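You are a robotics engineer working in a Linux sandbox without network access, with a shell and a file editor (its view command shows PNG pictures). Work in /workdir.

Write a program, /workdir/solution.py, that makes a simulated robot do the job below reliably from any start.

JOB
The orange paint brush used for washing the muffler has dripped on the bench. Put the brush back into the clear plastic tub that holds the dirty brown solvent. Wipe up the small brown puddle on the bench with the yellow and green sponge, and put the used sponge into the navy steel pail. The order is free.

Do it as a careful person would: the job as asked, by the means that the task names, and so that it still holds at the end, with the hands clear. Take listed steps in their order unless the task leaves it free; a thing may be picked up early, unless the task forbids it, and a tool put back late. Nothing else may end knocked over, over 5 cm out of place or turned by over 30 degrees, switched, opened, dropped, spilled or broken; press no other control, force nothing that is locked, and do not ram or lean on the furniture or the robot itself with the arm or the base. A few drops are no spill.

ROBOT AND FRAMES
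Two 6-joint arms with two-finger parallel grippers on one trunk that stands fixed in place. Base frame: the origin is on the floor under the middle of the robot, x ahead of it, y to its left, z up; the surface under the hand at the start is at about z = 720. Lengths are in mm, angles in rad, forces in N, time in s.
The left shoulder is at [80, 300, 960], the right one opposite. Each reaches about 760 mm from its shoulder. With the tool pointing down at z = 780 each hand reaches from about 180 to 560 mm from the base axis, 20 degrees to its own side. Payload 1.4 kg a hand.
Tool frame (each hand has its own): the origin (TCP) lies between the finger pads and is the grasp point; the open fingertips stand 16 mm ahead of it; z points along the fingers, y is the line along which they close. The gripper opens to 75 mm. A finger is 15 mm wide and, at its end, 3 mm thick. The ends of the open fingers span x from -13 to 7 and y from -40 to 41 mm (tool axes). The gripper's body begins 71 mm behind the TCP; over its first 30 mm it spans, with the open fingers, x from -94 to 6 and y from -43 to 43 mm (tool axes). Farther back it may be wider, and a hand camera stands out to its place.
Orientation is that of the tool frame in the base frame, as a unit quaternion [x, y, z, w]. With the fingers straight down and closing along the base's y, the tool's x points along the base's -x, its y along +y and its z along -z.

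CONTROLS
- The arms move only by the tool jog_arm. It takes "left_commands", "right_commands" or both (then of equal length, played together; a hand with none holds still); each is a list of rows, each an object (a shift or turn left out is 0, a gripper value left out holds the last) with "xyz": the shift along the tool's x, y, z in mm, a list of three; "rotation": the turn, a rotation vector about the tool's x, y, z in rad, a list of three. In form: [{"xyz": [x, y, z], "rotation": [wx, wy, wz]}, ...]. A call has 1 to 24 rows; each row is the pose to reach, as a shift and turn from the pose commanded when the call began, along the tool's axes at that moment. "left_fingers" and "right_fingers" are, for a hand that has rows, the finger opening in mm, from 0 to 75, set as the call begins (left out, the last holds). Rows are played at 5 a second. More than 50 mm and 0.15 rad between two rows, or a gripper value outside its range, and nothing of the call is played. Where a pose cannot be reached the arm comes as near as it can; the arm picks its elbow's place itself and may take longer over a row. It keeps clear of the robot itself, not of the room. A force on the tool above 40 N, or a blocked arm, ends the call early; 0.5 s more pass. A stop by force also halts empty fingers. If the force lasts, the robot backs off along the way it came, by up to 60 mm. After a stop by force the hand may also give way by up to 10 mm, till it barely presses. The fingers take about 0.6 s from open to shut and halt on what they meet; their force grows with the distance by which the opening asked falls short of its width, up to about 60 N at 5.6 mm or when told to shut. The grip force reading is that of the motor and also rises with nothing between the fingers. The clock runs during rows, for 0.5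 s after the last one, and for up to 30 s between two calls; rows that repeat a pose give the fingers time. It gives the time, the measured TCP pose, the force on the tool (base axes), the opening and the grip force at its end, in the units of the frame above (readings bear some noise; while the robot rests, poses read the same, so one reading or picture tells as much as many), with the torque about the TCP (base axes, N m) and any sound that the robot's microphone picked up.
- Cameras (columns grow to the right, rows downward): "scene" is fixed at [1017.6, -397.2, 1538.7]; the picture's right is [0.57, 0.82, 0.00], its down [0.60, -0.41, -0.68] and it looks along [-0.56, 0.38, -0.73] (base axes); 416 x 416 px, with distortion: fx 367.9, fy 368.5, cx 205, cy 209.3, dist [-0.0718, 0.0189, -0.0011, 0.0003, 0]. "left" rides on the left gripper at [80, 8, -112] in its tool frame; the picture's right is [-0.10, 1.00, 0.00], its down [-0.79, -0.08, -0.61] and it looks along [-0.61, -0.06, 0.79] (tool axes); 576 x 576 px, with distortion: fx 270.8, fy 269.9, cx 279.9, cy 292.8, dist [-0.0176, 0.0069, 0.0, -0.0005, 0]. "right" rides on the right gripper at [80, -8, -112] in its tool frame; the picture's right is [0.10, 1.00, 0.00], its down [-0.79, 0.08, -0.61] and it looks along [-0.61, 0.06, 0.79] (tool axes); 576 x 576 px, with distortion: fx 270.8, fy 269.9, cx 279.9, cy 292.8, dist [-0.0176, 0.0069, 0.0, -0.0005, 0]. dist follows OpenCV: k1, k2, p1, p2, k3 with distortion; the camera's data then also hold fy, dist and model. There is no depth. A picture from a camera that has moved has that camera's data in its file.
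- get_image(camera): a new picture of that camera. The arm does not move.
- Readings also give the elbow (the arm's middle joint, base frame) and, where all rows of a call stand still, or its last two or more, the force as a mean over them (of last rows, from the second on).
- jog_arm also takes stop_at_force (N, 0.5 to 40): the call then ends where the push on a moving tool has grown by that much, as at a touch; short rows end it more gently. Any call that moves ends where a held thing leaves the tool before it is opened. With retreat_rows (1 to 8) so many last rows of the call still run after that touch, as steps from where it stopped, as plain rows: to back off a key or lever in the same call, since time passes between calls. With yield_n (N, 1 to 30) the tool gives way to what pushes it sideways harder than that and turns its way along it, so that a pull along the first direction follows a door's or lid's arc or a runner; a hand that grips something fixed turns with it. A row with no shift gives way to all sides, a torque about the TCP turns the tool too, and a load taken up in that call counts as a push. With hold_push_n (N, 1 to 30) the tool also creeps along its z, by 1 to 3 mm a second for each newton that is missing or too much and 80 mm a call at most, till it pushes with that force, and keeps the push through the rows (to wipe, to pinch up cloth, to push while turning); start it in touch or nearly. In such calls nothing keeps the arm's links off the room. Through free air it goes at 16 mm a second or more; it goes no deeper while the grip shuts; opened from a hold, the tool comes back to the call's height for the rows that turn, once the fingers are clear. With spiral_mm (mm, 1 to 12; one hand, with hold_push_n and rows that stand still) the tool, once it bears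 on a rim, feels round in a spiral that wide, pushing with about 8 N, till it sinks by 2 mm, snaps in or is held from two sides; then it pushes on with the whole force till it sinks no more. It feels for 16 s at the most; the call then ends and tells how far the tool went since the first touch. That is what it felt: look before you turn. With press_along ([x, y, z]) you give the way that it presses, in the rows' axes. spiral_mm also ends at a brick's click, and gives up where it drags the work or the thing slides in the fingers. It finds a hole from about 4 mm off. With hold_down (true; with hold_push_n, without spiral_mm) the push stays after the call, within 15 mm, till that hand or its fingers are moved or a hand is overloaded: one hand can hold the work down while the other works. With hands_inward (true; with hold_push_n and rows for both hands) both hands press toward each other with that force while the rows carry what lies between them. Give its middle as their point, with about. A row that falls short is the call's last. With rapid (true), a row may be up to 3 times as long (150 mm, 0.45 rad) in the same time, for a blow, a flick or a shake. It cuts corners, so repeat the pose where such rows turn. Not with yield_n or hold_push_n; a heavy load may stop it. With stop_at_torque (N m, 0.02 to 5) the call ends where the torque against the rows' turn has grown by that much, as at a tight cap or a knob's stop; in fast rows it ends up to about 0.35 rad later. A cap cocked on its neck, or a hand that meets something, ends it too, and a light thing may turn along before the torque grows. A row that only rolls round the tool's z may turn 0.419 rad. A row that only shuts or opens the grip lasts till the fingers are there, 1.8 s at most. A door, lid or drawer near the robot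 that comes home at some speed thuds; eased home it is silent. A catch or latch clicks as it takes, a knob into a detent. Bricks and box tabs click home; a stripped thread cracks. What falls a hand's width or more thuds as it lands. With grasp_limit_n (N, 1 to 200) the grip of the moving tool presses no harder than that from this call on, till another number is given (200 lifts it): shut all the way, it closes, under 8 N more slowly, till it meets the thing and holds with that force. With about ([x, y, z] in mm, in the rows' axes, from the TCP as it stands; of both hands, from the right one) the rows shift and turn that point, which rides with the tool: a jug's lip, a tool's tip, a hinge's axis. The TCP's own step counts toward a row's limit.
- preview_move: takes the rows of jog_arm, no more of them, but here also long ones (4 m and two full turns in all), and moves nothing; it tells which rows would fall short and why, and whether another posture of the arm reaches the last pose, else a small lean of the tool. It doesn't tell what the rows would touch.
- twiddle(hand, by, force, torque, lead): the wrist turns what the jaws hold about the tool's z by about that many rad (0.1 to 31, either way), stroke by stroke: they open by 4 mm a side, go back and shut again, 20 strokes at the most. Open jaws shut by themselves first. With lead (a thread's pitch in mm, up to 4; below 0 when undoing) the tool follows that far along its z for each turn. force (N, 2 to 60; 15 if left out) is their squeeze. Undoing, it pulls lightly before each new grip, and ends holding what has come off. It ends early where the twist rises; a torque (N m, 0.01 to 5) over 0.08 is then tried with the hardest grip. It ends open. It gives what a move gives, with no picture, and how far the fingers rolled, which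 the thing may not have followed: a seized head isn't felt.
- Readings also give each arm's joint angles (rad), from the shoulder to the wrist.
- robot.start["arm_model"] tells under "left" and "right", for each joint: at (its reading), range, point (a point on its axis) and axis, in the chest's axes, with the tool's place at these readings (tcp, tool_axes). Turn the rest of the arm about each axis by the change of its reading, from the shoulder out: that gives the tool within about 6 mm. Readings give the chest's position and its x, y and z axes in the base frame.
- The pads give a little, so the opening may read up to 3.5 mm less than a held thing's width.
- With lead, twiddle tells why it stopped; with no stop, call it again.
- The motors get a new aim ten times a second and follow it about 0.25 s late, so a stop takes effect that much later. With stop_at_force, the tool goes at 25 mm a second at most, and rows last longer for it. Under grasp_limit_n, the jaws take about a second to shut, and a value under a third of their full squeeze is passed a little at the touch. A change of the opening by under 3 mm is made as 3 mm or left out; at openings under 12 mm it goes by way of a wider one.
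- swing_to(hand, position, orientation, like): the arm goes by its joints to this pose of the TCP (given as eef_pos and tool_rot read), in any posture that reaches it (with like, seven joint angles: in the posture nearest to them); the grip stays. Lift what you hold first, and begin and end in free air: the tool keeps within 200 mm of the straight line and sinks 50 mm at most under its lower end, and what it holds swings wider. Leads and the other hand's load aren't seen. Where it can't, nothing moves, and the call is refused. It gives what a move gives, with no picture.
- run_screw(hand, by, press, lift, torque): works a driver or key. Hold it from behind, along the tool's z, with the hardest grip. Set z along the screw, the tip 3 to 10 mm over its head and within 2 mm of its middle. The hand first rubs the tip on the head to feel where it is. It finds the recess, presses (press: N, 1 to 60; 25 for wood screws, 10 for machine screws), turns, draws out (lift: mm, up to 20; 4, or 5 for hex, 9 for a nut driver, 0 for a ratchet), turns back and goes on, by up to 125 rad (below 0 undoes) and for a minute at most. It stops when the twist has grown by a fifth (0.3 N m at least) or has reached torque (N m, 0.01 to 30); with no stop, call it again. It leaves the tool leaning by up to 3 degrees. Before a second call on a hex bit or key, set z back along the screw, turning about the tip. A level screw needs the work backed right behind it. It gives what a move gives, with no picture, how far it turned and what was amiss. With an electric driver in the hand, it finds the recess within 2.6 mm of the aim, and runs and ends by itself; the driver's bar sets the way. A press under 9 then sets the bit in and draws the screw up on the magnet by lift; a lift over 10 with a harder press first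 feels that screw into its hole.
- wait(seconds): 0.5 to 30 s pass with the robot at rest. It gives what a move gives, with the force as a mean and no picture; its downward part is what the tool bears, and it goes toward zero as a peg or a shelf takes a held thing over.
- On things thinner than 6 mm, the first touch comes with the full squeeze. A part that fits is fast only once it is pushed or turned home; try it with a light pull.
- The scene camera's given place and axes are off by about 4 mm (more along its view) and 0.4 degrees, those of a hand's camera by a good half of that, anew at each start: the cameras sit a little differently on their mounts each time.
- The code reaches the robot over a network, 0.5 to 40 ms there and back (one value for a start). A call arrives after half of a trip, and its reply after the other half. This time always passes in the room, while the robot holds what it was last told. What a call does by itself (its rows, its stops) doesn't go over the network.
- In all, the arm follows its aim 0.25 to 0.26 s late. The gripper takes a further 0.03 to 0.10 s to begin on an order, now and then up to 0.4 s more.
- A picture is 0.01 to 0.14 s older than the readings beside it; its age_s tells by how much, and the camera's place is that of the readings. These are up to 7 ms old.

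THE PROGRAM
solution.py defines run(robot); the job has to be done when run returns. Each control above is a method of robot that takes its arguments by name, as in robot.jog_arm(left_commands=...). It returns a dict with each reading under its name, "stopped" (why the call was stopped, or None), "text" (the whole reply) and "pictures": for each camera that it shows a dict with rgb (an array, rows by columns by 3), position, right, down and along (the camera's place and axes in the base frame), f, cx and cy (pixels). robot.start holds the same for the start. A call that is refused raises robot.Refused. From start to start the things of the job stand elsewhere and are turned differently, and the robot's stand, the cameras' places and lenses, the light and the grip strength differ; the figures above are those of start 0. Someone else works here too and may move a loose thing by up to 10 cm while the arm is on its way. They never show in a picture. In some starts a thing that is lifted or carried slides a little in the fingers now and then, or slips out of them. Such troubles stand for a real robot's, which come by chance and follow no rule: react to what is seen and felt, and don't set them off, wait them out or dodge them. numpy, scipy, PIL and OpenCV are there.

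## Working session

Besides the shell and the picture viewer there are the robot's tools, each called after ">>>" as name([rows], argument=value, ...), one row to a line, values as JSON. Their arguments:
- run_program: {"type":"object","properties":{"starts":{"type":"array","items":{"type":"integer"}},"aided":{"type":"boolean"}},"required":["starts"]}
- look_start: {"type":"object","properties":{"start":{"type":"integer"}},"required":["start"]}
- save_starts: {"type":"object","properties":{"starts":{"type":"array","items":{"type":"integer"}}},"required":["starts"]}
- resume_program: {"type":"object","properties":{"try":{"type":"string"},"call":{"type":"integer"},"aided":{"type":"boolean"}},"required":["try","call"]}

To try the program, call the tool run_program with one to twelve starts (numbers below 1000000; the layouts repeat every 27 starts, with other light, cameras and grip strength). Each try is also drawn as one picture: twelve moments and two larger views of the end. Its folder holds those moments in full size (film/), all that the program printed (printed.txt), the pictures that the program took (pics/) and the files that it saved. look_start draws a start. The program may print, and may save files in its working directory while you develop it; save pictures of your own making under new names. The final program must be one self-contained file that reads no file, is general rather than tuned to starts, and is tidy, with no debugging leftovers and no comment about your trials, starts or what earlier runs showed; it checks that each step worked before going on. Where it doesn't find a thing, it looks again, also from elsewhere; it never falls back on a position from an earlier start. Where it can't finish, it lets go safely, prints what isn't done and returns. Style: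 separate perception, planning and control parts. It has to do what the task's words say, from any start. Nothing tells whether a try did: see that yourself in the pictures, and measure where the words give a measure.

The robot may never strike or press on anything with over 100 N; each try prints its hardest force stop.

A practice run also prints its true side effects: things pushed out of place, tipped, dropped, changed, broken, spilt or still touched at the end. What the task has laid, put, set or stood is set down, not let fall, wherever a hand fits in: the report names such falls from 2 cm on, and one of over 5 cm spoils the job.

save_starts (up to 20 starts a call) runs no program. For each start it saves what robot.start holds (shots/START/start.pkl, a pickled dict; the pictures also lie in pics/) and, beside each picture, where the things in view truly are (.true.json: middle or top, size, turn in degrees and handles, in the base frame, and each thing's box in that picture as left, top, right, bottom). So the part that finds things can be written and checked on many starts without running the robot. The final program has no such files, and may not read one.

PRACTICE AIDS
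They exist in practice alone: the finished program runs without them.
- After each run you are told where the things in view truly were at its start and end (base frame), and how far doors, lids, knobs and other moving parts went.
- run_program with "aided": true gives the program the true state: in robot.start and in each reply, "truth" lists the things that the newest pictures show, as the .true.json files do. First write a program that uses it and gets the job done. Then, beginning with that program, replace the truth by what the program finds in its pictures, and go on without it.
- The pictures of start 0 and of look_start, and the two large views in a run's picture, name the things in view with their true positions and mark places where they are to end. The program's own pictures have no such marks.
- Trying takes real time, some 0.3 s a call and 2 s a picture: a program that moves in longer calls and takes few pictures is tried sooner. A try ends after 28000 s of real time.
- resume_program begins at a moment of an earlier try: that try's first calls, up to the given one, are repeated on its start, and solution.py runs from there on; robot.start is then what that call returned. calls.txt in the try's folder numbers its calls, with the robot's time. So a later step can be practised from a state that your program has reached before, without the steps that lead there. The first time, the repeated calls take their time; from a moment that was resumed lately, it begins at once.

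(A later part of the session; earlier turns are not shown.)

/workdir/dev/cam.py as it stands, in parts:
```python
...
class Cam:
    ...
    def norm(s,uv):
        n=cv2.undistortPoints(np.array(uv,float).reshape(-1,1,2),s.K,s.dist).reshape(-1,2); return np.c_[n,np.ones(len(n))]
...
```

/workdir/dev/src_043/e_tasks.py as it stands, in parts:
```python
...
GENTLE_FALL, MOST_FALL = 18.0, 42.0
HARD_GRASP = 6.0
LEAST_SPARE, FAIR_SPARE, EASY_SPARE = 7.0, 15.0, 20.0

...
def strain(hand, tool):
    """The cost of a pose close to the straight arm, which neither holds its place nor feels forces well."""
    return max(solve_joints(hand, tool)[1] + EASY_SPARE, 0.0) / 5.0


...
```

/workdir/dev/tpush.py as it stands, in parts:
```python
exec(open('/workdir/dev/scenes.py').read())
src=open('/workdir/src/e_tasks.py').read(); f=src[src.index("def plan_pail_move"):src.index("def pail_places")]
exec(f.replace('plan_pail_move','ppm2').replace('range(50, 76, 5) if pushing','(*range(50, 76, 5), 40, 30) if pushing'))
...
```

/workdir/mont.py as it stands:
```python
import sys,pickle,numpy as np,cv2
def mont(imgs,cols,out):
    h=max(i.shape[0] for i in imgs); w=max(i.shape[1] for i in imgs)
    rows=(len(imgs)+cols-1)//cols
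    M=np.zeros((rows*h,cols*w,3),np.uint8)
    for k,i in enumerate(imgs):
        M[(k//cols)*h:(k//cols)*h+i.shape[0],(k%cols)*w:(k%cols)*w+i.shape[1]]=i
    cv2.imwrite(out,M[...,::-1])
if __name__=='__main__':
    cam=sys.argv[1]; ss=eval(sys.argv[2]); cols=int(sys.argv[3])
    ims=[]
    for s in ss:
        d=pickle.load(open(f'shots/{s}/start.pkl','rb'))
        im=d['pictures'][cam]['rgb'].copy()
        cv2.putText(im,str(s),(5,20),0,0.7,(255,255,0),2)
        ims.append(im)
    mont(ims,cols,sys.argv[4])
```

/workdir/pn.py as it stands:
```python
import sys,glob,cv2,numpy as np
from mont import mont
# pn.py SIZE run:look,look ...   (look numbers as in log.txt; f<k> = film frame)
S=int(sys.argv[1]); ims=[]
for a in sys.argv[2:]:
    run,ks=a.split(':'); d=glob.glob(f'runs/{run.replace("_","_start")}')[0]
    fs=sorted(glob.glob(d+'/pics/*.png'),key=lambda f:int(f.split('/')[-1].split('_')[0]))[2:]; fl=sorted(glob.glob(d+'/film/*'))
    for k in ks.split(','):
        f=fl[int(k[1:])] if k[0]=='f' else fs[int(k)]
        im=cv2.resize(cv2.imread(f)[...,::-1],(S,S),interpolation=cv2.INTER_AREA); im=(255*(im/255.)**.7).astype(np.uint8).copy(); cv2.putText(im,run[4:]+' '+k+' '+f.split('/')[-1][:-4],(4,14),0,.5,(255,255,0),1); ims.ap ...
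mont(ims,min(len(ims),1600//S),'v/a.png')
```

>>> run_program(starts=[81024,81025,81026,81000,81001,81002,81003,81005,81006,81009,81010,81012])

```text
start 81024: the program ran to its end; ended at 298 s after 187 calls; force stops 0; side effects: none; picture: runs/044_start81024/film.png
truly, at the start (base frame, mm): orange paint brush middle [281.0, -92.0, 726.0], turned -91.0 degrees; clear plastic tub middle [345.0, 199.0, 749.0], turned -123.0 degrees; sponge middle [547.0, 123.0, 736.0]; navy steel pail middle [649.0, -183.0, 795.0], turned 153.0 degrees; chrome heat shield middle [675.0, 185.0, 728.0], turned -76.0 degrees; exhaust paint lid middle [675.0, 55.0, 722.0], turned -90.0 degrees
truly, at the end (base frame, mm): orange paint brush middle [331.0, 211.0, 760.0], turned -33.0 degrees; clear plastic tub middle [345.0, 199.0, 749.0], turned -123.0 degrees; sponge middle [634.0, -190.0, 756.0]; navy steel pail middle [647.0, -185.0, 795.0], turned 157.0 degrees; chrome heat shield middle [675.0, 185.0, 728.0], turned -76.0 degrees
t298 real871 pics55 [('the fingers have missed the sponge', 1)]

start 81025: the program ran to its end; ended at 279 s after 203 calls; force stops 0; side effects: none; picture: runs/044_start81025/film.png
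truly, at the start (base frame, mm): orange paint brush middle [401.0, -32.0, 726.0], turned -87.0 degrees; clear plastic tub middle [520.0, 303.0, 749.0], turned -31.0 degrees; sponge middle [621.0, 123.0, 736.0]; navy steel pail middle [631.0, -118.0, 795.0], turned -155.0 degrees; chrome heat shield middle [725.0, 285.0, 728.0], turned -76.0 degrees; exhaust paint lid middle [725.0, 155.0, 722.0], turned -90.0 degrees
truly, at the end (base frame, mm): orange paint brush middle [514.0, 291.0, 759.0], turned 59.0 degrees; clear plastic tub middle [520.0, 303.0, 749.0], turned -31.0 degrees; sponge middle [603.0, -102.0, 740.0]; navy steel pail middle [622.0, -121.0, 795.0], turned -152.0 degrees; chrome heat shield middle [725.0, 285.0, 728.0], turned -76.0 degrees
t279 real849 pics65

start 81026: the program ran to its end; ended at 322 s after 190 calls; force stops 0; side effects: none; picture: runs/044_start81026/film.png
truly, at the start (base frame, mm): orange paint brush middle [378.0, -260.0, 726.0], turned 117.0 degrees; clear plastic tub middle [403.0, 261.0, 749.0], turned 67.0 degrees; sponge middle [611.0, 215.0, 736.0]; navy steel pail middle [705.0, -123.0, 795.0], turned -107.0 degrees; chrome heat shield middle [725.0, 235.0, 728.0], turned -76.0 degrees; exhaust paint lid middle [725.0, 105.0, 722.0], turned -90.0 degrees
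truly, at the end (base frame, mm): orange paint brush middle [387.0, 270.0, 760.0], turned -21.0 degrees; clear plastic tub middle [403.0, 261.0, 749.0], turned 67.0 degrees; sponge middle [677.0, -119.0, 740.0]; navy steel pail middle [702.0, -125.0, 795.0], turned -109.0 degrees
t322 real982 pics52

start 81000: the program ran to its end; ended at 269 s after 173 calls; force stops 0; side effects: none; picture: runs/044_start81000/film.png
truly, at the start (base frame, mm): orange paint brush middle [449.0, -155.0, 726.0], turned -38.0 degrees; clear plastic tub middle [409.0, 238.0, 749.0], turned 17.0 degrees; sponge middle [616.0, 162.0, 736.0]; navy steel pail middle [696.0, -130.0, 795.0], turned -110.0 degrees; chrome heat shield middle [725.0, 285.0, 728.0], turned -76.0 degrees; exhaust paint lid middle [725.0, 155.0, 722.0], turned -90.0 degrees
truly, at the end (base frame, mm): orange paint brush middle [407.0, 260.0, 761.0], turned -73.0 degrees; clear plastic tub middle [409.0, 238.0, 749.0], turned 17.0 degrees; sponge middle [675.0, -113.0, 740.0]; navy steel pail middle [692.0, -130.0, 795.0], turned -109.0 degrees; chrome heat shield middle [725.0, 285.0, 728.0], turned -76.0 degrees
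t269 real811 pics52 [('STOP w38', 1), ('STOP w39', 1)]

start 81001: the program ran to its end; ended at 297 s after 211 calls; force stops 0; side effects: none; picture: runs/044_start81001/film.png
truly, at the start (base frame, mm): orange paint brush middle [363.0, -188.0, 726.0], turned 158.0 degrees; clear plastic tub middle [406.0, 250.0, 749.0], turned -82.0 degrees; sponge middle [578.0, 42.0, 736.0]; navy steel pail middle [609.0, -158.0, 795.0], turned 126.0 degrees; chrome heat shield middle [675.0, 235.0, 728.0], turned -76.0 degrees; exhaust paint lid middle [675.0, 105.0, 722.0], turned -90.0 degrees; steel parts tray middle [810.0, 245.0, 734.0], turned -88.0 degrees
truly, at the end (base frame, mm): orange paint brush middle [386.0, 247.0, 760.0], turned 9.0 degrees; clear plastic tub middle [406.0, 250.0, 749.0], turned -82.0 degrees; sponge middle [590.0, -141.0, 740.0]; navy steel pail middle [606.0, -157.0, 795.0], turned 134.0 degrees; chrome heat shield middle [675.0, 235.0, 728.0], turned -76.0 degrees
t297 real828 pics69

start 81002: the program ran to its end; ended at 270 s after 193 calls; force stops 0; side effects: none; picture: runs/044_start81002/film.png
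truly, at the start (base frame, mm): orange paint brush middle [411.0, -172.0, 726.0], turned -146.0 degrees; clear plastic tub middle [526.0, 257.0, 749.0], turned 26.0 degrees; sponge middle [654.0, -6.0, 736.0]; navy steel pail middle [627.0, -194.0, 795.0], turned -4.0 degrees; chrome heat shield middle [725.0, 235.0, 728.0], turned -76.0 degrees; exhaust paint lid middle [725.0, 105.0, 722.0], turned -90.0 degrees
truly, at the end (base frame, mm): orange paint brush middle [524.0, 280.0, 761.0], turned -73.0 degrees; clear plastic tub middle [526.0, 257.0, 749.0], turned 26.0 degrees; sponge middle [598.0, -185.0, 740.0]; navy steel pail middle [623.0, -195.0, 795.0], turned -1.0 degrees
t270 real792 pics65

start 81003: the program ran to its end; ended at 293 s after 192 calls; force stops 0; side effects: none; picture: runs/044_start81003/film.png
truly, at the start (base frame, mm): orange paint brush middle [471.0, -221.0, 726.0], turned -15.0 degrees; clear plastic tub middle [529.0, 255.0, 749.0], turned 58.0 degrees; sponge middle [657.0, 58.0, 736.0]; navy steel pail middle [746.0, -108.0, 795.0], turned -172.0 degrees; chrome heat shield middle [775.0, 235.0, 728.0], turned -76.0 degrees
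truly, at the end (base frame, mm): orange paint brush middle [515.0, 268.0, 760.0], turned -34.0 degrees; clear plastic tub middle [529.0, 255.0, 749.0], turned 58.0 degrees; sponge middle [723.0, -85.0, 740.0]; navy steel pail middle [738.0, -103.0, 795.0], turned -176.0 degrees
t292 real827 pics59

start 81005: the program ran to its end; ended at 288 s after 189 calls; force stops 0; side effects: none; picture: runs/044_start81005/film.png
truly, at the start (base frame, mm): orange paint brush middle [425.0, -291.0, 726.0], turned 167.0 degrees; clear plastic tub middle [389.0, 253.0, 749.0], turned 134.0 degrees; sponge middle [612.0, 57.0, 736.0]; navy steel pail middle [642.0, -186.0, 795.0], turned -98.0 degrees; chrome heat shield middle [725.0, 235.0, 728.0], turned -76.0 degrees; exhaust paint lid middle [725.0, 105.0, 722.0], turned -90.0 degrees
truly, at the end (base frame, mm): orange paint brush middle [372.0, 243.0, 760.0], turned 45.0 degrees; clear plastic tub middle [389.0, 253.0, 749.0], turned 134.0 degrees; sponge middle [615.0, -185.0, 740.0]; navy steel pail middle [638.0, -190.0, 795.0], turned -90.0 degrees
t288 real830 pics57

start 81006: the program ran to its end; ended at 347 s after 219 calls; force stops 0; side effects: none; picture: runs/044_start81006/film.png
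truly, at the start (base frame, mm): orange paint brush middle [386.0, -253.0, 726.0], turned 46.0 degrees; clear plastic tub middle [450.0, 240.0, 749.0], turned 33.0 degrees; sponge middle [608.0, 155.0, 736.0]; navy steel pail middle [685.0, -108.0, 795.0], turned -159.0 degrees; chrome heat shield middle [725.0, 235.0, 728.0], turned -76.0 degrees; exhaust paint lid middle [725.0, 105.0, 722.0], turned -90.0 degrees
truly, at the end (base frame, mm): orange paint brush middle [441.0, 259.0, 760.0], turned -55.0 degrees; clear plastic tub middle [450.0, 240.0, 749.0], turned 33.0 degrees; sponge middle [661.0, -112.0, 740.0]; navy steel pail middle [686.0, -112.0, 795.0], turned -152.0 degrees
t347 real1026 pics64 [('STOP w0', 1), ('STOP w38', 2), ('the brush has slipped out of the fingers', 1)]

start 81009: the program ran to its end; ended at 337 s after 255 calls; force stops 0; side effects: none; picture: runs/044_start81009/film.png
truly, at the start (base frame, mm): orange paint brush middle [371.0, -296.0, 726.0], turned 116.0 degrees; clear plastic tub middle [406.0, 208.0, 749.0], turned 22.0 degrees; sponge middle [614.0, 64.0, 736.0]; navy steel pail middle [590.0, -191.0, 795.0], turned 63.0 degrees; chrome heat shield middle [725.0, 235.0, 728.0], turned -76.0 degrees; exhaust paint lid middle [725.0, 105.0, 722.0], turned -90.0 degrees
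truly, at the end (base frame, mm): orange paint brush middle [402.0, 224.0, 760.0], turned -65.0 degrees; clear plastic tub middle [406.0, 208.0, 749.0], turned 22.0 degrees; sponge middle [559.0, -189.0, 740.0]; navy steel pail middle [585.0, -196.0, 795.0], turned 68.0 degrees
t337 real1029 pics87

start 81010: the program ran to its end; ended at 352 s after 227 calls; force stops 0; side effects: none; picture: runs/044_start81010/film.png
truly, at the start (base frame, mm): orange paint brush middle [471.0, -209.0, 726.0], turned -19.0 degrees; clear plastic tub middle [487.0, 195.0, 749.0], turned 14.0 degrees; sponge middle [669.0, 197.0, 736.0]; navy steel pail middle [740.0, -135.0, 795.0], turned 163.0 degrees; chrome heat shield middle [775.0, 235.0, 728.0], turned -76.0 degrees
truly, at the end (base frame, mm): orange paint brush middle [486.0, 213.0, 760.0], turned -76.0 degrees; clear plastic tub middle [487.0, 195.0, 749.0], turned 14.0 degrees; sponge middle [702.0, -134.0, 740.0]; navy steel pail middle [733.0, -128.0, 795.0], turned 160.0 degrees
t352 real1006 pics64 [('STOP w39', 1)]

start 81012: the program ran to its end; ended at 276 s after 182 calls; force stops 0; side effects: none; picture: runs/044_start81012/film.png
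truly, at the start (base frame, mm): orange paint brush middle [422.0, -129.0, 726.0], turned -107.0 degrees; clear plastic tub middle [392.0, 266.0, 749.0], turned -17.0 degrees; sponge middle [525.0, 222.0, 736.0]; navy steel pail middle [688.0, -73.0, 795.0], turned -8.0 degrees; chrome heat shield middle [725.0, 285.0, 728.0], turned -76.0 degrees; exhaust paint lid middle [725.0, 155.0, 722.0], turned -90.0 degrees
truly, at the end (base frame, mm): orange paint brush middle [386.0, 245.0, 761.0], turned 72.0 degrees; clear plastic tub middle [392.0, 266.0, 749.0], turned -17.0 degrees; sponge middle [661.0, -78.0, 740.0]; navy steel pail middle [685.0, -70.0, 795.0], turned -13.0 degrees
t276 real830 pics55
```

```bash
cd /workdir && awk '/^>> take sponge/&&!n++{p=1} p{print} /^>> wipe t/{exit}' runs/044_start81024/log.txt | cut -c1-250; echo ....; awk '/^>> lower_sponge/,/= sponge_in_pail/' runs/044_start81024/log.txt | cut -c1-220
```

```text
>> take sponge t79
  plan sponge ('left', array([560.4, 120. , 747. ]), 'lean 0', 'cost 0.3') 0.4s
    l t81.9 close_in>close_in>open_to>fingers n3 R2.8 pos [360.4 186.9 898.5] err [-1.3  1.  -1.3] F [-1.7, 0.7, -1.7] w 75.1 g 0.0  
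    l t84.7 close_in>close_in>travel>swing n11 R4.3 pos [561.9 116.2 833.9] err [ 1.5 -3.8  4.9] F [9.6, -3.8, 1.6] w 75.1 g 0.1  
  LOOK 19 left R1.7/2.3 pail [ 655.  -188.9  720. ] y162 a0.95 s0.34 e5.4 | sponge [557.5 117.2 736. ] y49 a0.87 s1.00 e1.9
    l t86.5 close_in>close_in>travel>swing n3 R4.7 pos [554.8 118.4 778.9] err [-4.7 -1.1 -0.1] F [-9.2, 3.9, 0.1] w 75.1 g 0.0  
  LOOK 20 left R2.9/3.9 sponge [558.6 118.5 736. ] y48 a0.87 s0.85 e1.5
  = drift [ 6.1 -0.9]
    l t88.5 __enter__>lowered>follow>slide n4 R8.5 pos [574.  117.1 768. ] err [ 2.7 -3.9  5.9] F [6.1, -4.1, 1.3] w 75.1 g 0.1  
    l t89.8 __enter__>lowered>follow>slide n4 R8.2 pos [561.7 124.2 742.3] err [-2.3  0.5  1.1] F [-9.5, 4.4, 0.7] w 75.1 g 0.0  
    l t93.0 g>take>grip>fingers n3 R15.9 pos [562.8 122.7 740.7] err [-1.2 -1.1 -0.4] F [-1.9, 1.2, 0.1] w 39.4 g 0.1  
    l t94.3 g>take>open_to>fingers n3 R3.4 pos [560.9 125.4 740.4] err [-3.2  1.6 -0.7] F [0.1, -0.4, -0.1] w 75.1 g 0.1  
    l t96.0 __exit__>lowered>nudge>slide n6 R5.6 pos [560.8 125.2 777.1] err [ -3.2   1.4 -10. ] F [2.3, -0.2, -1.9] w 75.1 g 0.1  
<< take EXC Setback the fingers have missed the sponge
<< wipe_puddle EXC Setback the fingers have missed the sponge
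>> wipe_puddle t96
  LOOK 21 scene R2.1/2.2 pail [ 655.1 -192.   720. ] y164 a1.00 s1.00 e5.7
    l t100.5 views_of>view_from>travel>swing n19 R8.5 pos [528.7 128.5 876.8] err [-1.2 -1.7 -5.2] F [6.2, -2.9, 0.3] w 75.1 g 0.1  
  LOOK 22 left R2.3/3.0 pail [ 657.6 -192.7  720. ] y164 a0.93 s0.43 e7.5 | sponge [560.2 110.2 736. ] y48 a0.79 s1.00 e2.3
>> take sponge t100
  plan sponge ('left', array([561.3, 111.4, 747.2]), 'lean 5', 'cost 0.5') 0.3s
    l t105.8 close_in>close_in>travel>swing n19 R7.5 pos [563.6 112.4 835.2] err [2.4 0.9 6. ] F [-1.3, 1.5, 0.9] w 75.1 g 0.1  
  LOOK 23 left R2.8/3.4 pail [ 657.8 -193.4  720. ] y172 a0.97 s0.20 e6.0 | sponge [552.1 122.7 750. ] y49 a0.93 s1.00 e1.8
  plan sponge ('left', array([554.1, 124.9, 775. ]), 'lean 0', 'cost 0.0') 0.4s
    l t107.7 close_in>close_in>travel>swing n2 R2.9 pos [548.5 126.  801.7] err [-5.6  1.  -5.3] F [-8.4, 3.0, -1.5] w 75.1 g 0.1  
  LOOK 24 left R1.6/2.2 sponge [552.7 122.5 750. ] y48 a0.94 s1.00 e1.6
  = drift [4.3 0.2]
    l t109.4 __enter__>lowered>follow>slide n3 R2.5 pos [567.7 121.8 804.2] err [ 3.1 -2.1  8.9] F [3.2, -1.2, 1.9] w 75.1 g 0.0  
    l t110.9 __enter__>lowered>follow>slide n5 R4.0 pos [558.1 125.7 773.3] err [ 2.2 -1.3  6.3] F [0.9, -0.2, 0.8] w 75.1 g 0.0  
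    l t115.3 g>take>grip>fingers n3 R13.9 pos [555.9 126.3 767.9] err [-0.1 -0.6  0.9] F [3.0, -1.2, -0.2] w 26.5 g 6.4  
    l t117.0 __exit__>lowered>nudge>slide n6 R9.3 pos [551.9 128.2 805.6] err [ -4.    1.2 -10.7] F [0.9, -0.5, -1.6] w 26.5 g 6.1  
  LOOK 25 left R2.0/2.6 
      held sponge [-2.   0.  17.9] pitch 0.1 load [550.4 126.9 787.4] truth {}
<< wipe_puddle False
>> wipe_puddle t117
  = wiping 1646 share 1.00 [88, 64, 64]
>> wipe t117
....
>> lower_sponge t237
  plan pail ('right', array([ 496.7, -223.3,  944.2]), 'lean 7', 'cost 0.3') 0.1s
    r t239.4 close_in>close_in>travel>swing n3 R8.2 pos [383.2 -59.7 840.1] err [-3.5 -1.3 -6.3] F [-1.4, -0.5, -2.3] w 21.8 g 6.8  
  LOOK 43 scene R1.4/1.4 pail [ 532.4 -218.8  720. ] y41 a1.00 s1.00 e6.3
    r t240.8 close_in>close_in>travel>swing n4 R5.6 pos [412.3 -65.1 879.2] err [-3.2 -0.4 -6.5] F [-0.1, 0.1, -2.0] w 21.8 g 6.9  
  LOOK 44 scene R1.6/1.7 pail [ 532.4 -218.8  720. ] y7 a0.99 s1.00 e6.2
    r t242.2 close_in>close_in>travel>swing n4 R5.1 pos [437.6 -75.9 919.1] err [-2.8  0.3 -7.9] F [0.4, -0.3, -2.0] w 21.8 g 6.6  
  LOOK 45 scene R1.8/1.9 pail [ 532.3 -218.7  720. ] y5 a0.99 s1.00 e6.2
    r t246.2 close_in>close_in>travel>swing n17 R15.3 pos [ 446.8 -231.   995.8] err [-0.6  1.   1.6] F [-9.0, -1.0, -4.6] w 21.8 g 7.3  
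  LOOK 46 right R2.0/2.8 pail [ 532.8 -218.2  720. ] y125 a1.00 s0.68 e2.3
      held sponge [-26.5  -0.   24.3] pitch 0.3 load [ 475.7 -225.5  974.7] truth {}
    r t248.6 close_in>close_in>travel>swing n5 R9.6 pos [ 492.7 -224.5  947.5] err [-2.1  0.4  3.3] F [-6.7, -1.9, -2.4] w 21.8 g 7.0  
  LOOK 47 right R1.8/2.6 pail [ 532.4 -218.1  720. ] y128 a1.00 s0.72 e1.9
      held sponge [-26.5  -0.   24.3] pitch 0.3 load [ 521.2 -219.2  926.5] truth {}
  = drift [-0.4 -2.4]
    r t250.9 g>lower_sponge>follow>slide n5 R8.6 pos [ 495.8 -225.8  926. ] err [0.  1.7 5.7] F [-4.0, -0.2, 0.6] w 21.8 g 7.0  
    r t252.3 g>lower_sponge>follow>slide n4 R4.6 pos [ 493.8 -227.3  902.5] err [0.5 1.7 5.2] F [1.7, 0.7, 1.5] w 21.8 g 6.9  
    r t254.2 g>lower_sponge>follow>slide n7 R7.7 pos [ 492.2 -227.7  861.2] err [-0.3  1.3  4.6] F [-5.4, -0.6, -0.9] w 21.8 g 7.1  
    r t256.1 g>lower_sponge>follow>slide n7 R7.5 pos [ 493.1 -227.5  820.1] err [0.2 1.2 4.1] F [-4.4, -0.8, -0.1] w 21.8 g 7.4  
    r t258.1 g>lower_sponge>follow>slide n7 R9.3 pos [ 495.3 -227.1  781.2] err [2.9 1.4 6.8] F [-0.5, -0.3, 1.9] w 21.8 g 6.8  
    r t259.6 lower_sponge>let_go>open_to>fingers n3 R6.3 pos [ 495.2 -227.2  780.8] err [2.8 1.3 6.4] F [1.3, 1.0, 1.4] w 75.1 g 0.0  
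    r t261.3 lower_sponge>let_go>nudge>slide n6 R2.2 pos [ 489.2 -228.6  810.1] err [-3.2 -0.  -7.9] F [1.1, 1.2, -1.4] w 75.1 g 0.1  
    r t265.8 g>lower_sponge>let_go>fingers n3 R8.7 pos [ 490.  -228.1  814.3] err [-2.4  0.5 -3.7] F [0.8, 0.6, -0.4] w 21.1 g 0.1  
    r t267.4 lower_sponge>let_go>open_to>fingers n3 R2.6 pos [ 490.3 -228.2  814.5] err [-2.1  0.4 -3.5] F [-2.2, 0.9, -0.1] w 75.1 g 0.1  
    r t271.1 bin_sponge>g>lower_sponge>slide n16 R4.3 pos [ 494.  -225.6  939.1] err [-0.5 -0.9 -5.1] F [8.2, 0.7, 1.1] w 75.1 g 0.0  
    r t272.8 g>lower_sponge>rise>slide n6 R3.4 pos [ 448.  -233.7  985.9] err [ 2.7 -0.4 -3.3] F [4.6, 0.9, 1.9] w 75.1 g 0.0  
<< bin_sponge False
>> bin_sponge t273
    r t274.3 views_of>view_from>travel>swing n5 R2.2 pos [ 518.5 -222.7  934.5] err [-2.6 -0.4  4.3] F [-6.5, -0.6, -2.2] w 75.1 g 0.2  
  LOOK 48 right R1.3/2.0 pail [ 532.5 -218.3  720. ] y131 a0.92 s0.82 e1.7
  = sponge_in_pail True
```

```bash
cd /workdir && python pn.py 400 044_81024:3,17,18,19,20,21,22,23,25,48,f11 043_54024:36; grep "sponge \[" runs/044_start81024/log.txt | grep LOOK | head -20 | sed 's/R[0-9.\/]* //; s/pail[^|]*|//; s/tub[^|]*|//; s/brush[^|]*|//'
```

```text
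  LOOK 1 left   sponge [553.8 117.6 736. ] y-130 a0.92 s0.68 e3.5
  LOOK 2 left   sponge [555.9 117.6 736. ] y-128 a0.93 s1.00 e3.2
  LOOK 3 left   sponge [555.2 118.9 736. ] y51 a0.98 s0.69 e3.4
  LOOK 4 right   sponge [555.5 121.7 736. ] y48 a0.96 s1.00 e5.4
  LOOK 5 right  sponge [554.6 118.2 736. ] y53 a0.83 s1.00 e2.9
  LOOK 6 right    sponge [556.3 116.  736. ] y49 a1.00 s0.35 e5.6
  LOOK 9 scene  sponge [553.  117.8 736. ] y50 a0.99 s1.00 e5.3
  LOOK 10 scene   sponge [552.8 117.8 736. ] y49 a0.98 s1.00 e5.4
  LOOK 11 right   sponge [552.9 117.2 736. ] y50 a0.97 s0.49 e4.4
  LOOK 17 left sponge [556.  114.7 736. ] y50 a0.99 s0.57 e3.8
  LOOK 18 left sponge [558.4 117.7 736. ] y48 a1.00 s0.64 e3.4
  LOOK 19 left  sponge [557.5 117.2 736. ] y49 a0.87 s1.00 e1.9
  LOOK 20 left sponge [558.6 118.5 736. ] y48 a0.87 s0.85 e1.5
  LOOK 22 left  sponge [560.2 110.2 736. ] y48 a0.79 s1.00 e2.3
  LOOK 23 left  sponge [552.1 122.7 750. ] y49 a0.93 s1.00 e1.8
  LOOK 24 left sponge [552.7 122.5 750. ] y48 a0.94 s1.00 e1.6
  LOOK 36 left  sponge [361.5 -32.9 750. ] y106 a0.93 s1.00 e2.1
  LOOK 39 right  sponge [362.6 -34.3 750. ] y104 a0.98 s0.21 e5.2
  LOOK 40 right sponge [359.2 -31.7 750. ] y106 a0.90 s1.00 e2.5
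  LOOK 41 right sponge [359.3 -32.8 750. ] y106 a0.91 s1.00 e2.1
```

View /workdir/v/a.png

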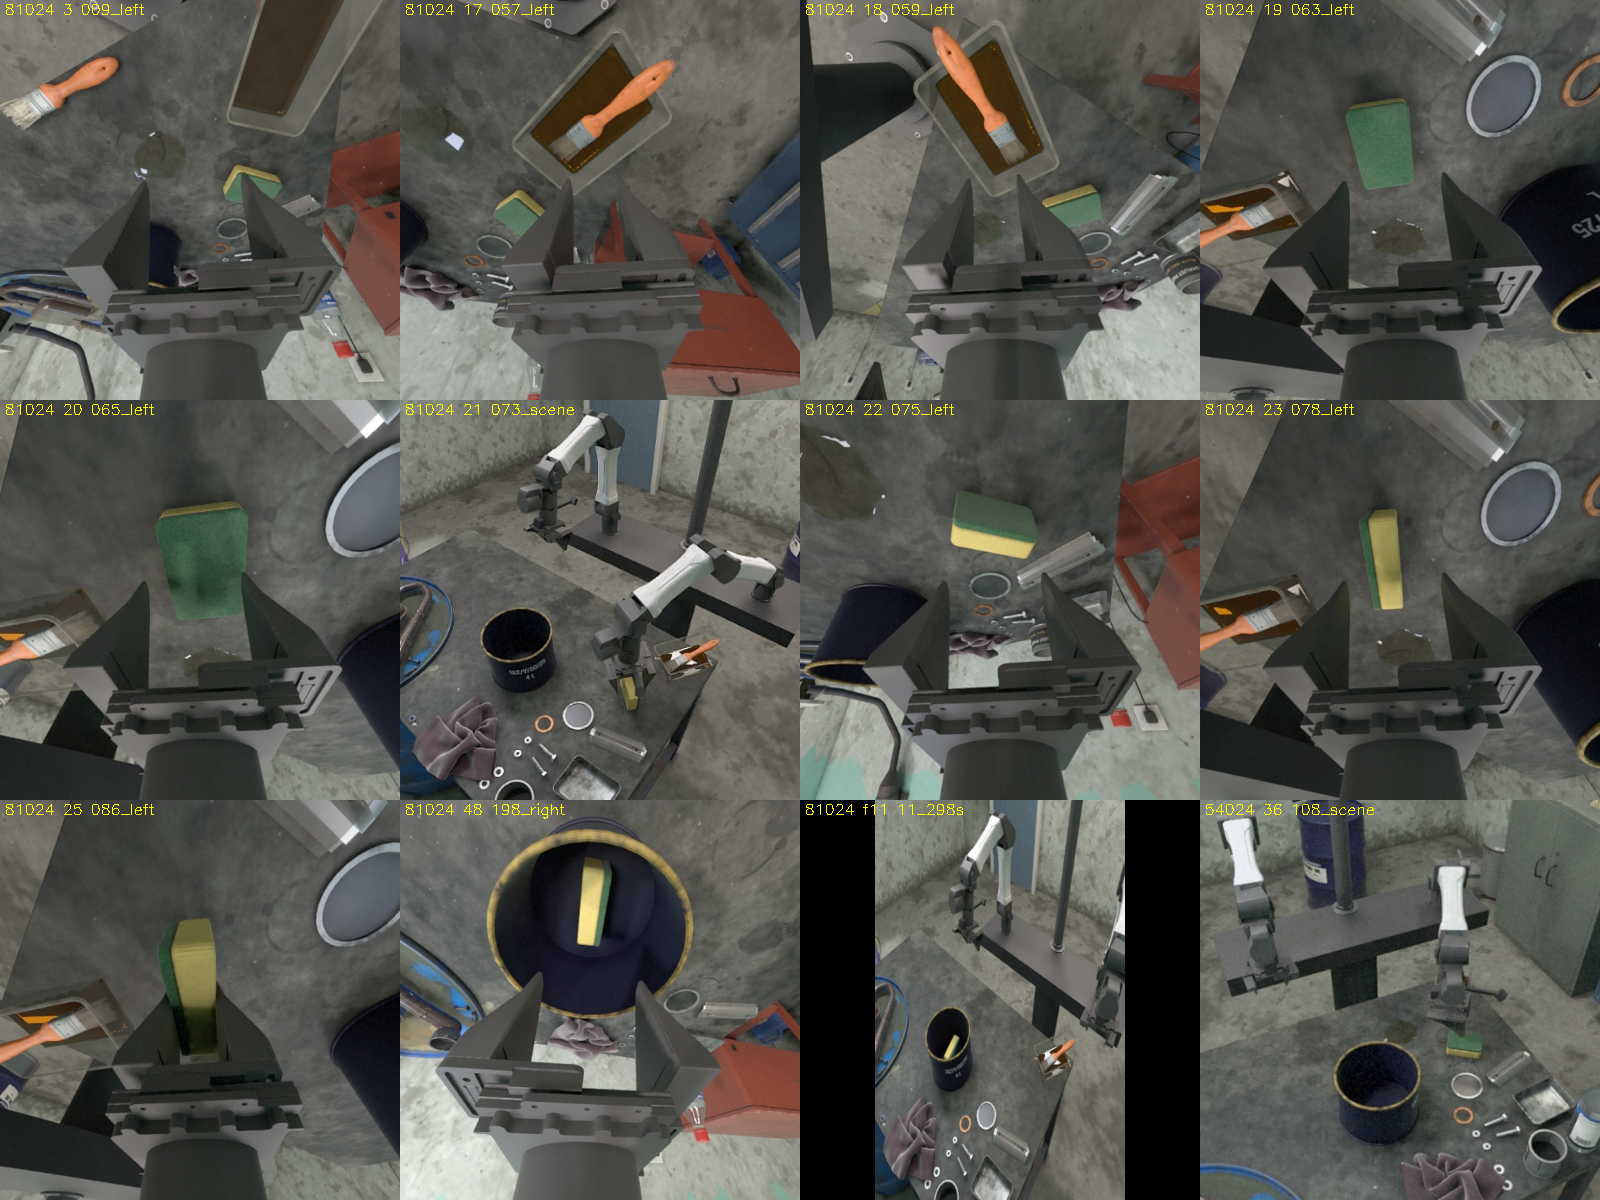

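```bash
cd /workdir && grep -c "missed the sponge" runs/0[34]*/log.txt | grep -v ":0"; cat > dev/tfollow.py <<'EOF'
import re,glob,numpy as np,sys
np.set_printoptions(precision=2,suppress=True,linewidth=200)
def vec(s): return np.array([float(x) for x in re.findall(r'-?\d+\.?\d*',s)])
D={}
for f in sorted(sum((glob.glob(f'/workdir/runs/{p}*/log.txt') for p in sys.argv[1:]),[])):
    L=open(f).read().split('\n'); rows=[]; ctx=None; drift=np.zeros(2)
    for l in L:
        if l.startswith('>> '):
            if l.split()[1] in('take','lay','wipe','lean_brush','move_pail','drag_sponge'): ctx=' '.join(l.split()[1:-1]); drift=np.zeros(2)
        if '= drift' in l: drift=vec(l.split('drift')[1])
        m=re.match(r'\s+([lr]) t\S+ (\S+) n\d+ R\S+ pos (\[.*?\]) err (\[.*?\]) F (\[.*?\])',l)
        if m: rows.append((m[1],m[2],vec(m[3]),vec(m[4]),vec(m[5]),ctx,drift))
    for a,b,c in zip(rows,rows[1:],rows[2:]):
        if 'lowered>follow' in b[1] and 'lowered>follow' in c[1]:
            base=np.array([60,300 if a[0]=='l' else -300]); r=c[2][:2]-base; d=np.linalg.norm(r); r/=d; R=np.array([[r[0],r[1],0],[-r[1],r[0],0],[0,0,1]])
            D.setdefault(b[5],[]).append((f.split('/')[-2],d,R@a[3],R@b[3],R@c[3],R@np.r_[b[6],0],R@a[4],R@b[4],R@c[4]))
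for k,rows in D.items():
    e0,e1,e2=(np.array([r[i] for r in rows]) for i in (2,3,4))
    print(k,len(rows))
    for ax,n in enumerate('rtz'):
        print('  ',n,'mean',e0[:,ax].mean().round(1),e1[:,ax].mean().round(1),e2[:,ax].mean().round(1),'sd',e0[:,ax].std().round(1),e1[:,ax].std().round(1),e2[:,ax].std().round(1),'slope',np.polyfit(e0[:,ax],e1[:,ax],1)[0].round(2),np.polyfit(e1[:,ax],e2[:,ax],1)[0].round(2),
          'miss1 rms',[np.sqrt(np.mean((e1[:,ax]-g*e0[:,ax])**2)).round(1) for g in (1,.5,0)],'miss2 rms',[np.sqrt(np.mean((e2[:,ax]-g*e1[:,ax])**2)).round(1) for g in (1,.5,0)])
rows=sorted(D['take sponge'],key=lambda r:-np.linalg.norm((r[3]-r[2])[:2]))[:14]
for r in rows: print(r[0],round(r[1]),r[2],r[3],r[4],'drift',r[5][:2],'Fr',r[6][0].round(),r[7][0].round(),r[8][0].round())
EOF
python dev/tfollow.py 033 034 035 039 041 042 043 044 | sed 's/np.float64//g'
```

```text
runs/043_start54024/log.txt:2
runs/044_start81024/log.txt:2
take brush 203
   r mean 2.6 2.8 3.0 sd 1.4 1.3 1.3 slope 0.61 0.72 miss1 rms [(1.1), (1.8), (3.1)] miss2 rms [(1.1), (1.9), (3.3)]
   t mean 0.6 0.5 0.4 sd 1.5 1.7 1.7 slope 1.0 0.95 miss1 rms [(0.8), (1.1), (1.8)] miss2 rms [(0.5), (0.9), (1.7)]
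   z mean 6.0 6.1 9.5 sd 2.5 1.9 3.2 slope 0.47 1.17 miss1 rms [(2.0), (3.4), (6.3)] miss2 rms [(4.1), (7.0), (10.0)]
lean_brush 85
   r mean 0.7 1.9 2.6 sd 1.3 0.9 1.0 slope 0.17 0.75 miss1 rms [(1.8), (1.8), (2.1)] miss2 rms [(1.0), (1.8), (2.7)]
   t mean -0.7 -0.9 -0.9 sd 1.5 1.8 1.7 slope 1.04 0.94 miss1 rms [(0.8), (1.3), (2.0)] miss2 rms [(0.6), (1.0), (2.0)]
   z mean 3.3 4.2 6.0 sd 2.2 1.5 2.3 slope 0.24 0.98 miss1 rms [(2.4), (3.0), (4.5)] miss2 rms [(2.6), (4.4), (6.5)]
take sponge 190
   r mean 2.1 2.3 2.0 sd 1.7 1.5 1.8 slope 0.48 0.85 miss1 rms [(1.5), (1.8), (2.7)] miss2 rms [(1.4), (1.6), (2.7)]
   t mean -0.1 -0.1 -0.1 sd 1.6 1.7 1.6 slope 0.94 0.88 miss1 rms [(0.8), (1.1), (1.7)] miss2 rms [(0.6), (0.8), (1.6)]
   z mean 6.5 6.4 6.2 sd 2.9 2.3 2.2 slope 0.45 0.73 miss1 rms [(2.5), (3.7), (6.8)] miss2 rms [(1.6), (3.3), (6.6)]
wipe 232
   r mean -0.8 0.9 5.1 sd 2.1 2.1 2.3 slope 0.65 0.63 miss1 rms [(2.4), (2.0), (2.2)] miss2 rms [(4.7), (5.1), (5.6)]
   t mean -0.0 -0.1 -0.3 sd 1.6 1.7 1.7 slope 0.98 0.94 miss1 rms [(0.7), (1.0), (1.7)] miss2 rms [(0.7), (1.0), (1.8)]
   z mean -1.2 5.2 16.7 sd 5.3 2.3 3.0 slope 0.18 0.98 miss1 rms [(8.0), (6.4), (5.7)] miss2 rms [(11.6), (14.3), (16.9)]
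lay 145
   r mean -0.7 0.8 3.3 sd 2.6 2.9 2.7 slope 0.98 0.74 miss1 rms [(2.0), (2.2), (3.0)] miss2 rms [(3.0), (3.4), (4.2)]
   t mean 0.2 0.2 0.2 sd 1.7 1.9 1.7 slope 1.02 0.87 miss1 rms [(0.7), (1.1), (1.9)] miss2 rms [(0.6), (0.9), (1.7)]
   z mean 0.1 4.6 10.9 sd 4.7 2.4 3.3 slope 0.3 1.14 miss1 rms [(5.9), (5.0), (5.1)] miss2 rms [(6.7), (9.0), (11.4)]
move_pail 168
   r mean 0.8 0.9 1.1 sd 1.8 1.3 1.1 slope 0.3 0.58 miss1 rms [(1.7), (1.3), (1.5)] miss2 rms [(1.0), (1.0), (1.5)]
   t mean -0.3 -0.2 -0.1 sd 1.4 1.5 1.4 slope 0.94 0.85 miss1 rms [(0.7), (1.0), (1.5)] miss2 rms [(0.5), (0.7), (1.4)]
   z mean 3.4 3.3 4.4 sd 5.7 4.8 3.6 slope 0.39 0.46 miss1 rms [(5.5), (4.6), (5.9)] miss2 rms [(4.0), (4.0), (5.7)]
drag_sponge 17
   r mean 1.5 1.1 11.5 sd 2.3 1.7 2.4 slope 0.36 0.95 miss1 rms [(2.1), (1.6), (2.0)] miss2 rms [(10.6), (11.1), (11.8)]
   t mean 1.0 0.9 0.7 sd 1.5 1.8 2.1 slope 1.14 1.1 miss1 rms [(0.8), (1.3), (2.0)] miss2 rms [(0.6), (1.3), (2.2)]
   z mean 8.6 7.7 27.2 sd 3.3 2.7 3.6 slope 0.12 0.92 miss1 rms [(4.1), (4.5), (8.2)] miss2 rms [(19.7), (23.5), (27.4)]
044_start81024 528 [-5.62 -0.91 -5.3 ] [ 3.62 -0.96  8.9 ] [ 2.51 -0.5   6.3 ] drift [3.99 1.61] Fr -9.0 3.0 1.0
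044_start81024 532 [-4.07 -2.59 -0.1 ] [ 3.84 -2.79  5.9 ] [-2.34 -0.29  1.1 ] drift [6.05 1.17] Fr -10.0 7.0 -10.0
033_start10817 544 [-1.19 -0.9   4.7 ] [3.62 0.82 9.1 ] [2.38 0.43 4.6 ] drift [ 0.14 -1.11] Fr -7.0 -1.0 9.0
039_start18900 548 [-2.34  1.92  3.1 ] [1.46 2.83 6.2 ] [2.16 2.93 4.9 ] drift [-0.1 -1.8] Fr -8.0 3.0 2.0
044_start81001 567 [2.67 4.42 7.4 ] [-0.12  2.64  3.3 ] [0.34 1.52 5.8 ] drift [ 1.45 -1.28] Fr 2.0 3.0 -13.0
043_start81014 423 [0.13 0.8  4.5 ] [3.26 0.82 6.7 ] [2.09 1.13 6.9 ] drift [-0.45  0.24] Fr 1.0 -0.0 0.0
035_start16204 471 [ 0.24 -0.33  7.  ] [-2.65 -1.43  4.4 ] [-3.15 -1.4   4.4 ] drift [2.52 1.28] Fr 2.0 -6.0 -7.0
042_start54019 597 [ 0.17 -1.76  3.9 ] [ 2.9  -1.85  9.1 ] [ 2.23 -1.26  8.7 ] drift [0.41 0.06] Fr -9.0 -4.0 1.0
043_start81004 549 [ 4.81  0.1  10.5 ] [ 2.15 -0.54  6.2 ] [-1.19 -0.8   5.2 ] drift [0.96 1.89] Fr -0.0 -6.0 -9.0
043_start81023 562 [0.15 0.4  5.6 ] [ 2.52 -0.93  9.3 ] [ 3.14 -1.31  8.8 ] drift [-0.19  2.56] Fr 3.0 0.0 -0.0
042_start54015 489 [-0.12  0.98  1.7 ] [2.55 0.67 8.  ] [3.48 0.71 8.  ] drift [1.98 3.02] Fr 1.0 0.0 -0.0
041_start54010 552 [-0.23  1.39  5.8 ] [2.22 2.11 8.6 ] [ 3.79  2.45 10.3 ] drift [1.06 0.5 ] Fr -8.0 -0.0 -1.0
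039_start18909 440 [ 4.88 -1.76  7.6 ] [ 2.51 -0.87  5.6 ] [-1.14  0.02  3.2 ] drift [0.49 0.76] Fr -0.0 -0.0 -5.0
033_start10815 580 [0.08 2.31 3.  ] [ 2.49  1.85 10.  ] [ 3.89  1.31 10.1 ] drift [0.53 2.54] Fr 3.0 -0.0 0.0
```

```bash
cd /workdir && cp -r src dev/src_044 && grep -n "EASY_SPARE" src/*.py && python - <<'EOF'
p='src/e_tasks.py'; s=open(p).read()
s=s.replace("EASY_SPARE = 7.0, 15.0, 20.0","EASY_SPARE = 7.0, 15.0, 37.0")
s=s.replace("+ EASY_SPARE, 0.0) / 5.0","+ EASY_SPARE, 0.0) / 12.0")
open(p,'w').write(s)
EOF
cp /tmp/fk.out /tmp/fk_old.out; ./build.sh a-h; dev/fk.sh 108 161 /tmp/fk.out; grep -c " ok " /tmp/fk.out; grep -v " ok " /tmp/fk.out; diff <(sort /tmp/fk_old.out | sed 's/ fall.*//') <(sort /tmp/fk.out| sed 's/ fall.*//')
```

```text
src/e_tasks.py:12:LEAST_SPARE, FAIR_SPARE, EASY_SPARE = 7.0, 15.0, 20.0
src/e_tasks.py:143:    return max(solve_joints(hand, tool)[1] + EASY_SPARE, 0.0) / 5.0
54
1c1
< 108 L0 ok take3 lean1 wipe1 lay1 move2 lowe1
---
> 108 L0 ok take3 lean1 drag1 wipe1 lay1 move2 lowe1
3c3
< 110 L2 ok take4 lay2 lean1 wipe1 move2 lowe1
---
> 110 L2 ok take4 lay2 lean1 drag1 wipe1 move2 lowe1
23c23
< 130 L22 ok take4 lay2 lean1 wipe1 move2 lowe1
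---
> 130 L22 ok take5 lay3 lean1 wipe2 move2 lowe1
30c30
< 137 L2 ok take4 lay2 lean1 wipe1 move2 lowe1
---
> 137 L2 ok take4 lay2 lean1 drag1 wipe1 move2 lowe1
43c43
< 150 L15 ok take4 lay2 lean1 wipe1 move2 lowe1
---
> 150 L15 ok take4 lay2 lean1 drag1 wipe1 move2 lowe1
47c47
< 154 L19 ok take3 lean1 wipe1 lay1 move2 lowe1
---
> 154 L19 ok take4 lay2 lean1 wipe1 move2 lowe1
51c51
< 158 L23 ok take4 lay2 lean1 drag1 wipe1 move2 lowe1
---
> 158 L23 ok take4 lay2 lean1 drag2 wipe1 move2 lowe1
```

```bash
cd /workdir && sed -i 's/^HARD_GRASP = 6.0/HARD_GRASP = 6.8/' src/e_tasks.py; ./build.sh a-h; dev/fk.sh 108 161 /tmp/fk.out; grep -c " ok " /tmp/fk.out; grep -v " ok " /tmp/fk.out; diff <(sort /tmp/fk_old.out | sed 's/ fall.*//') <(sort /tmp/fk.out| sed 's/ fall.*//'); sed -n 1,200p dev/fake.py | grep -n "verbose\|argv" 
```

```text
54
23c23
< 130 L22 ok take4 lay2 lean1 wipe1 move2 lowe1
---
> 130 L22 ok take5 lay3 lean1 wipe2 move2 lowe1
47c47
< 154 L19 ok take3 lean1 wipe1 lay1 move2 lowe1
---
> 154 L19 ok take4 lay2 lean1 wipe1 move2 lowe1
3:_a=sys.argv[:]; exec(open('/workdir/dev/scenes.py').read()); exec(load('fgh'))
```

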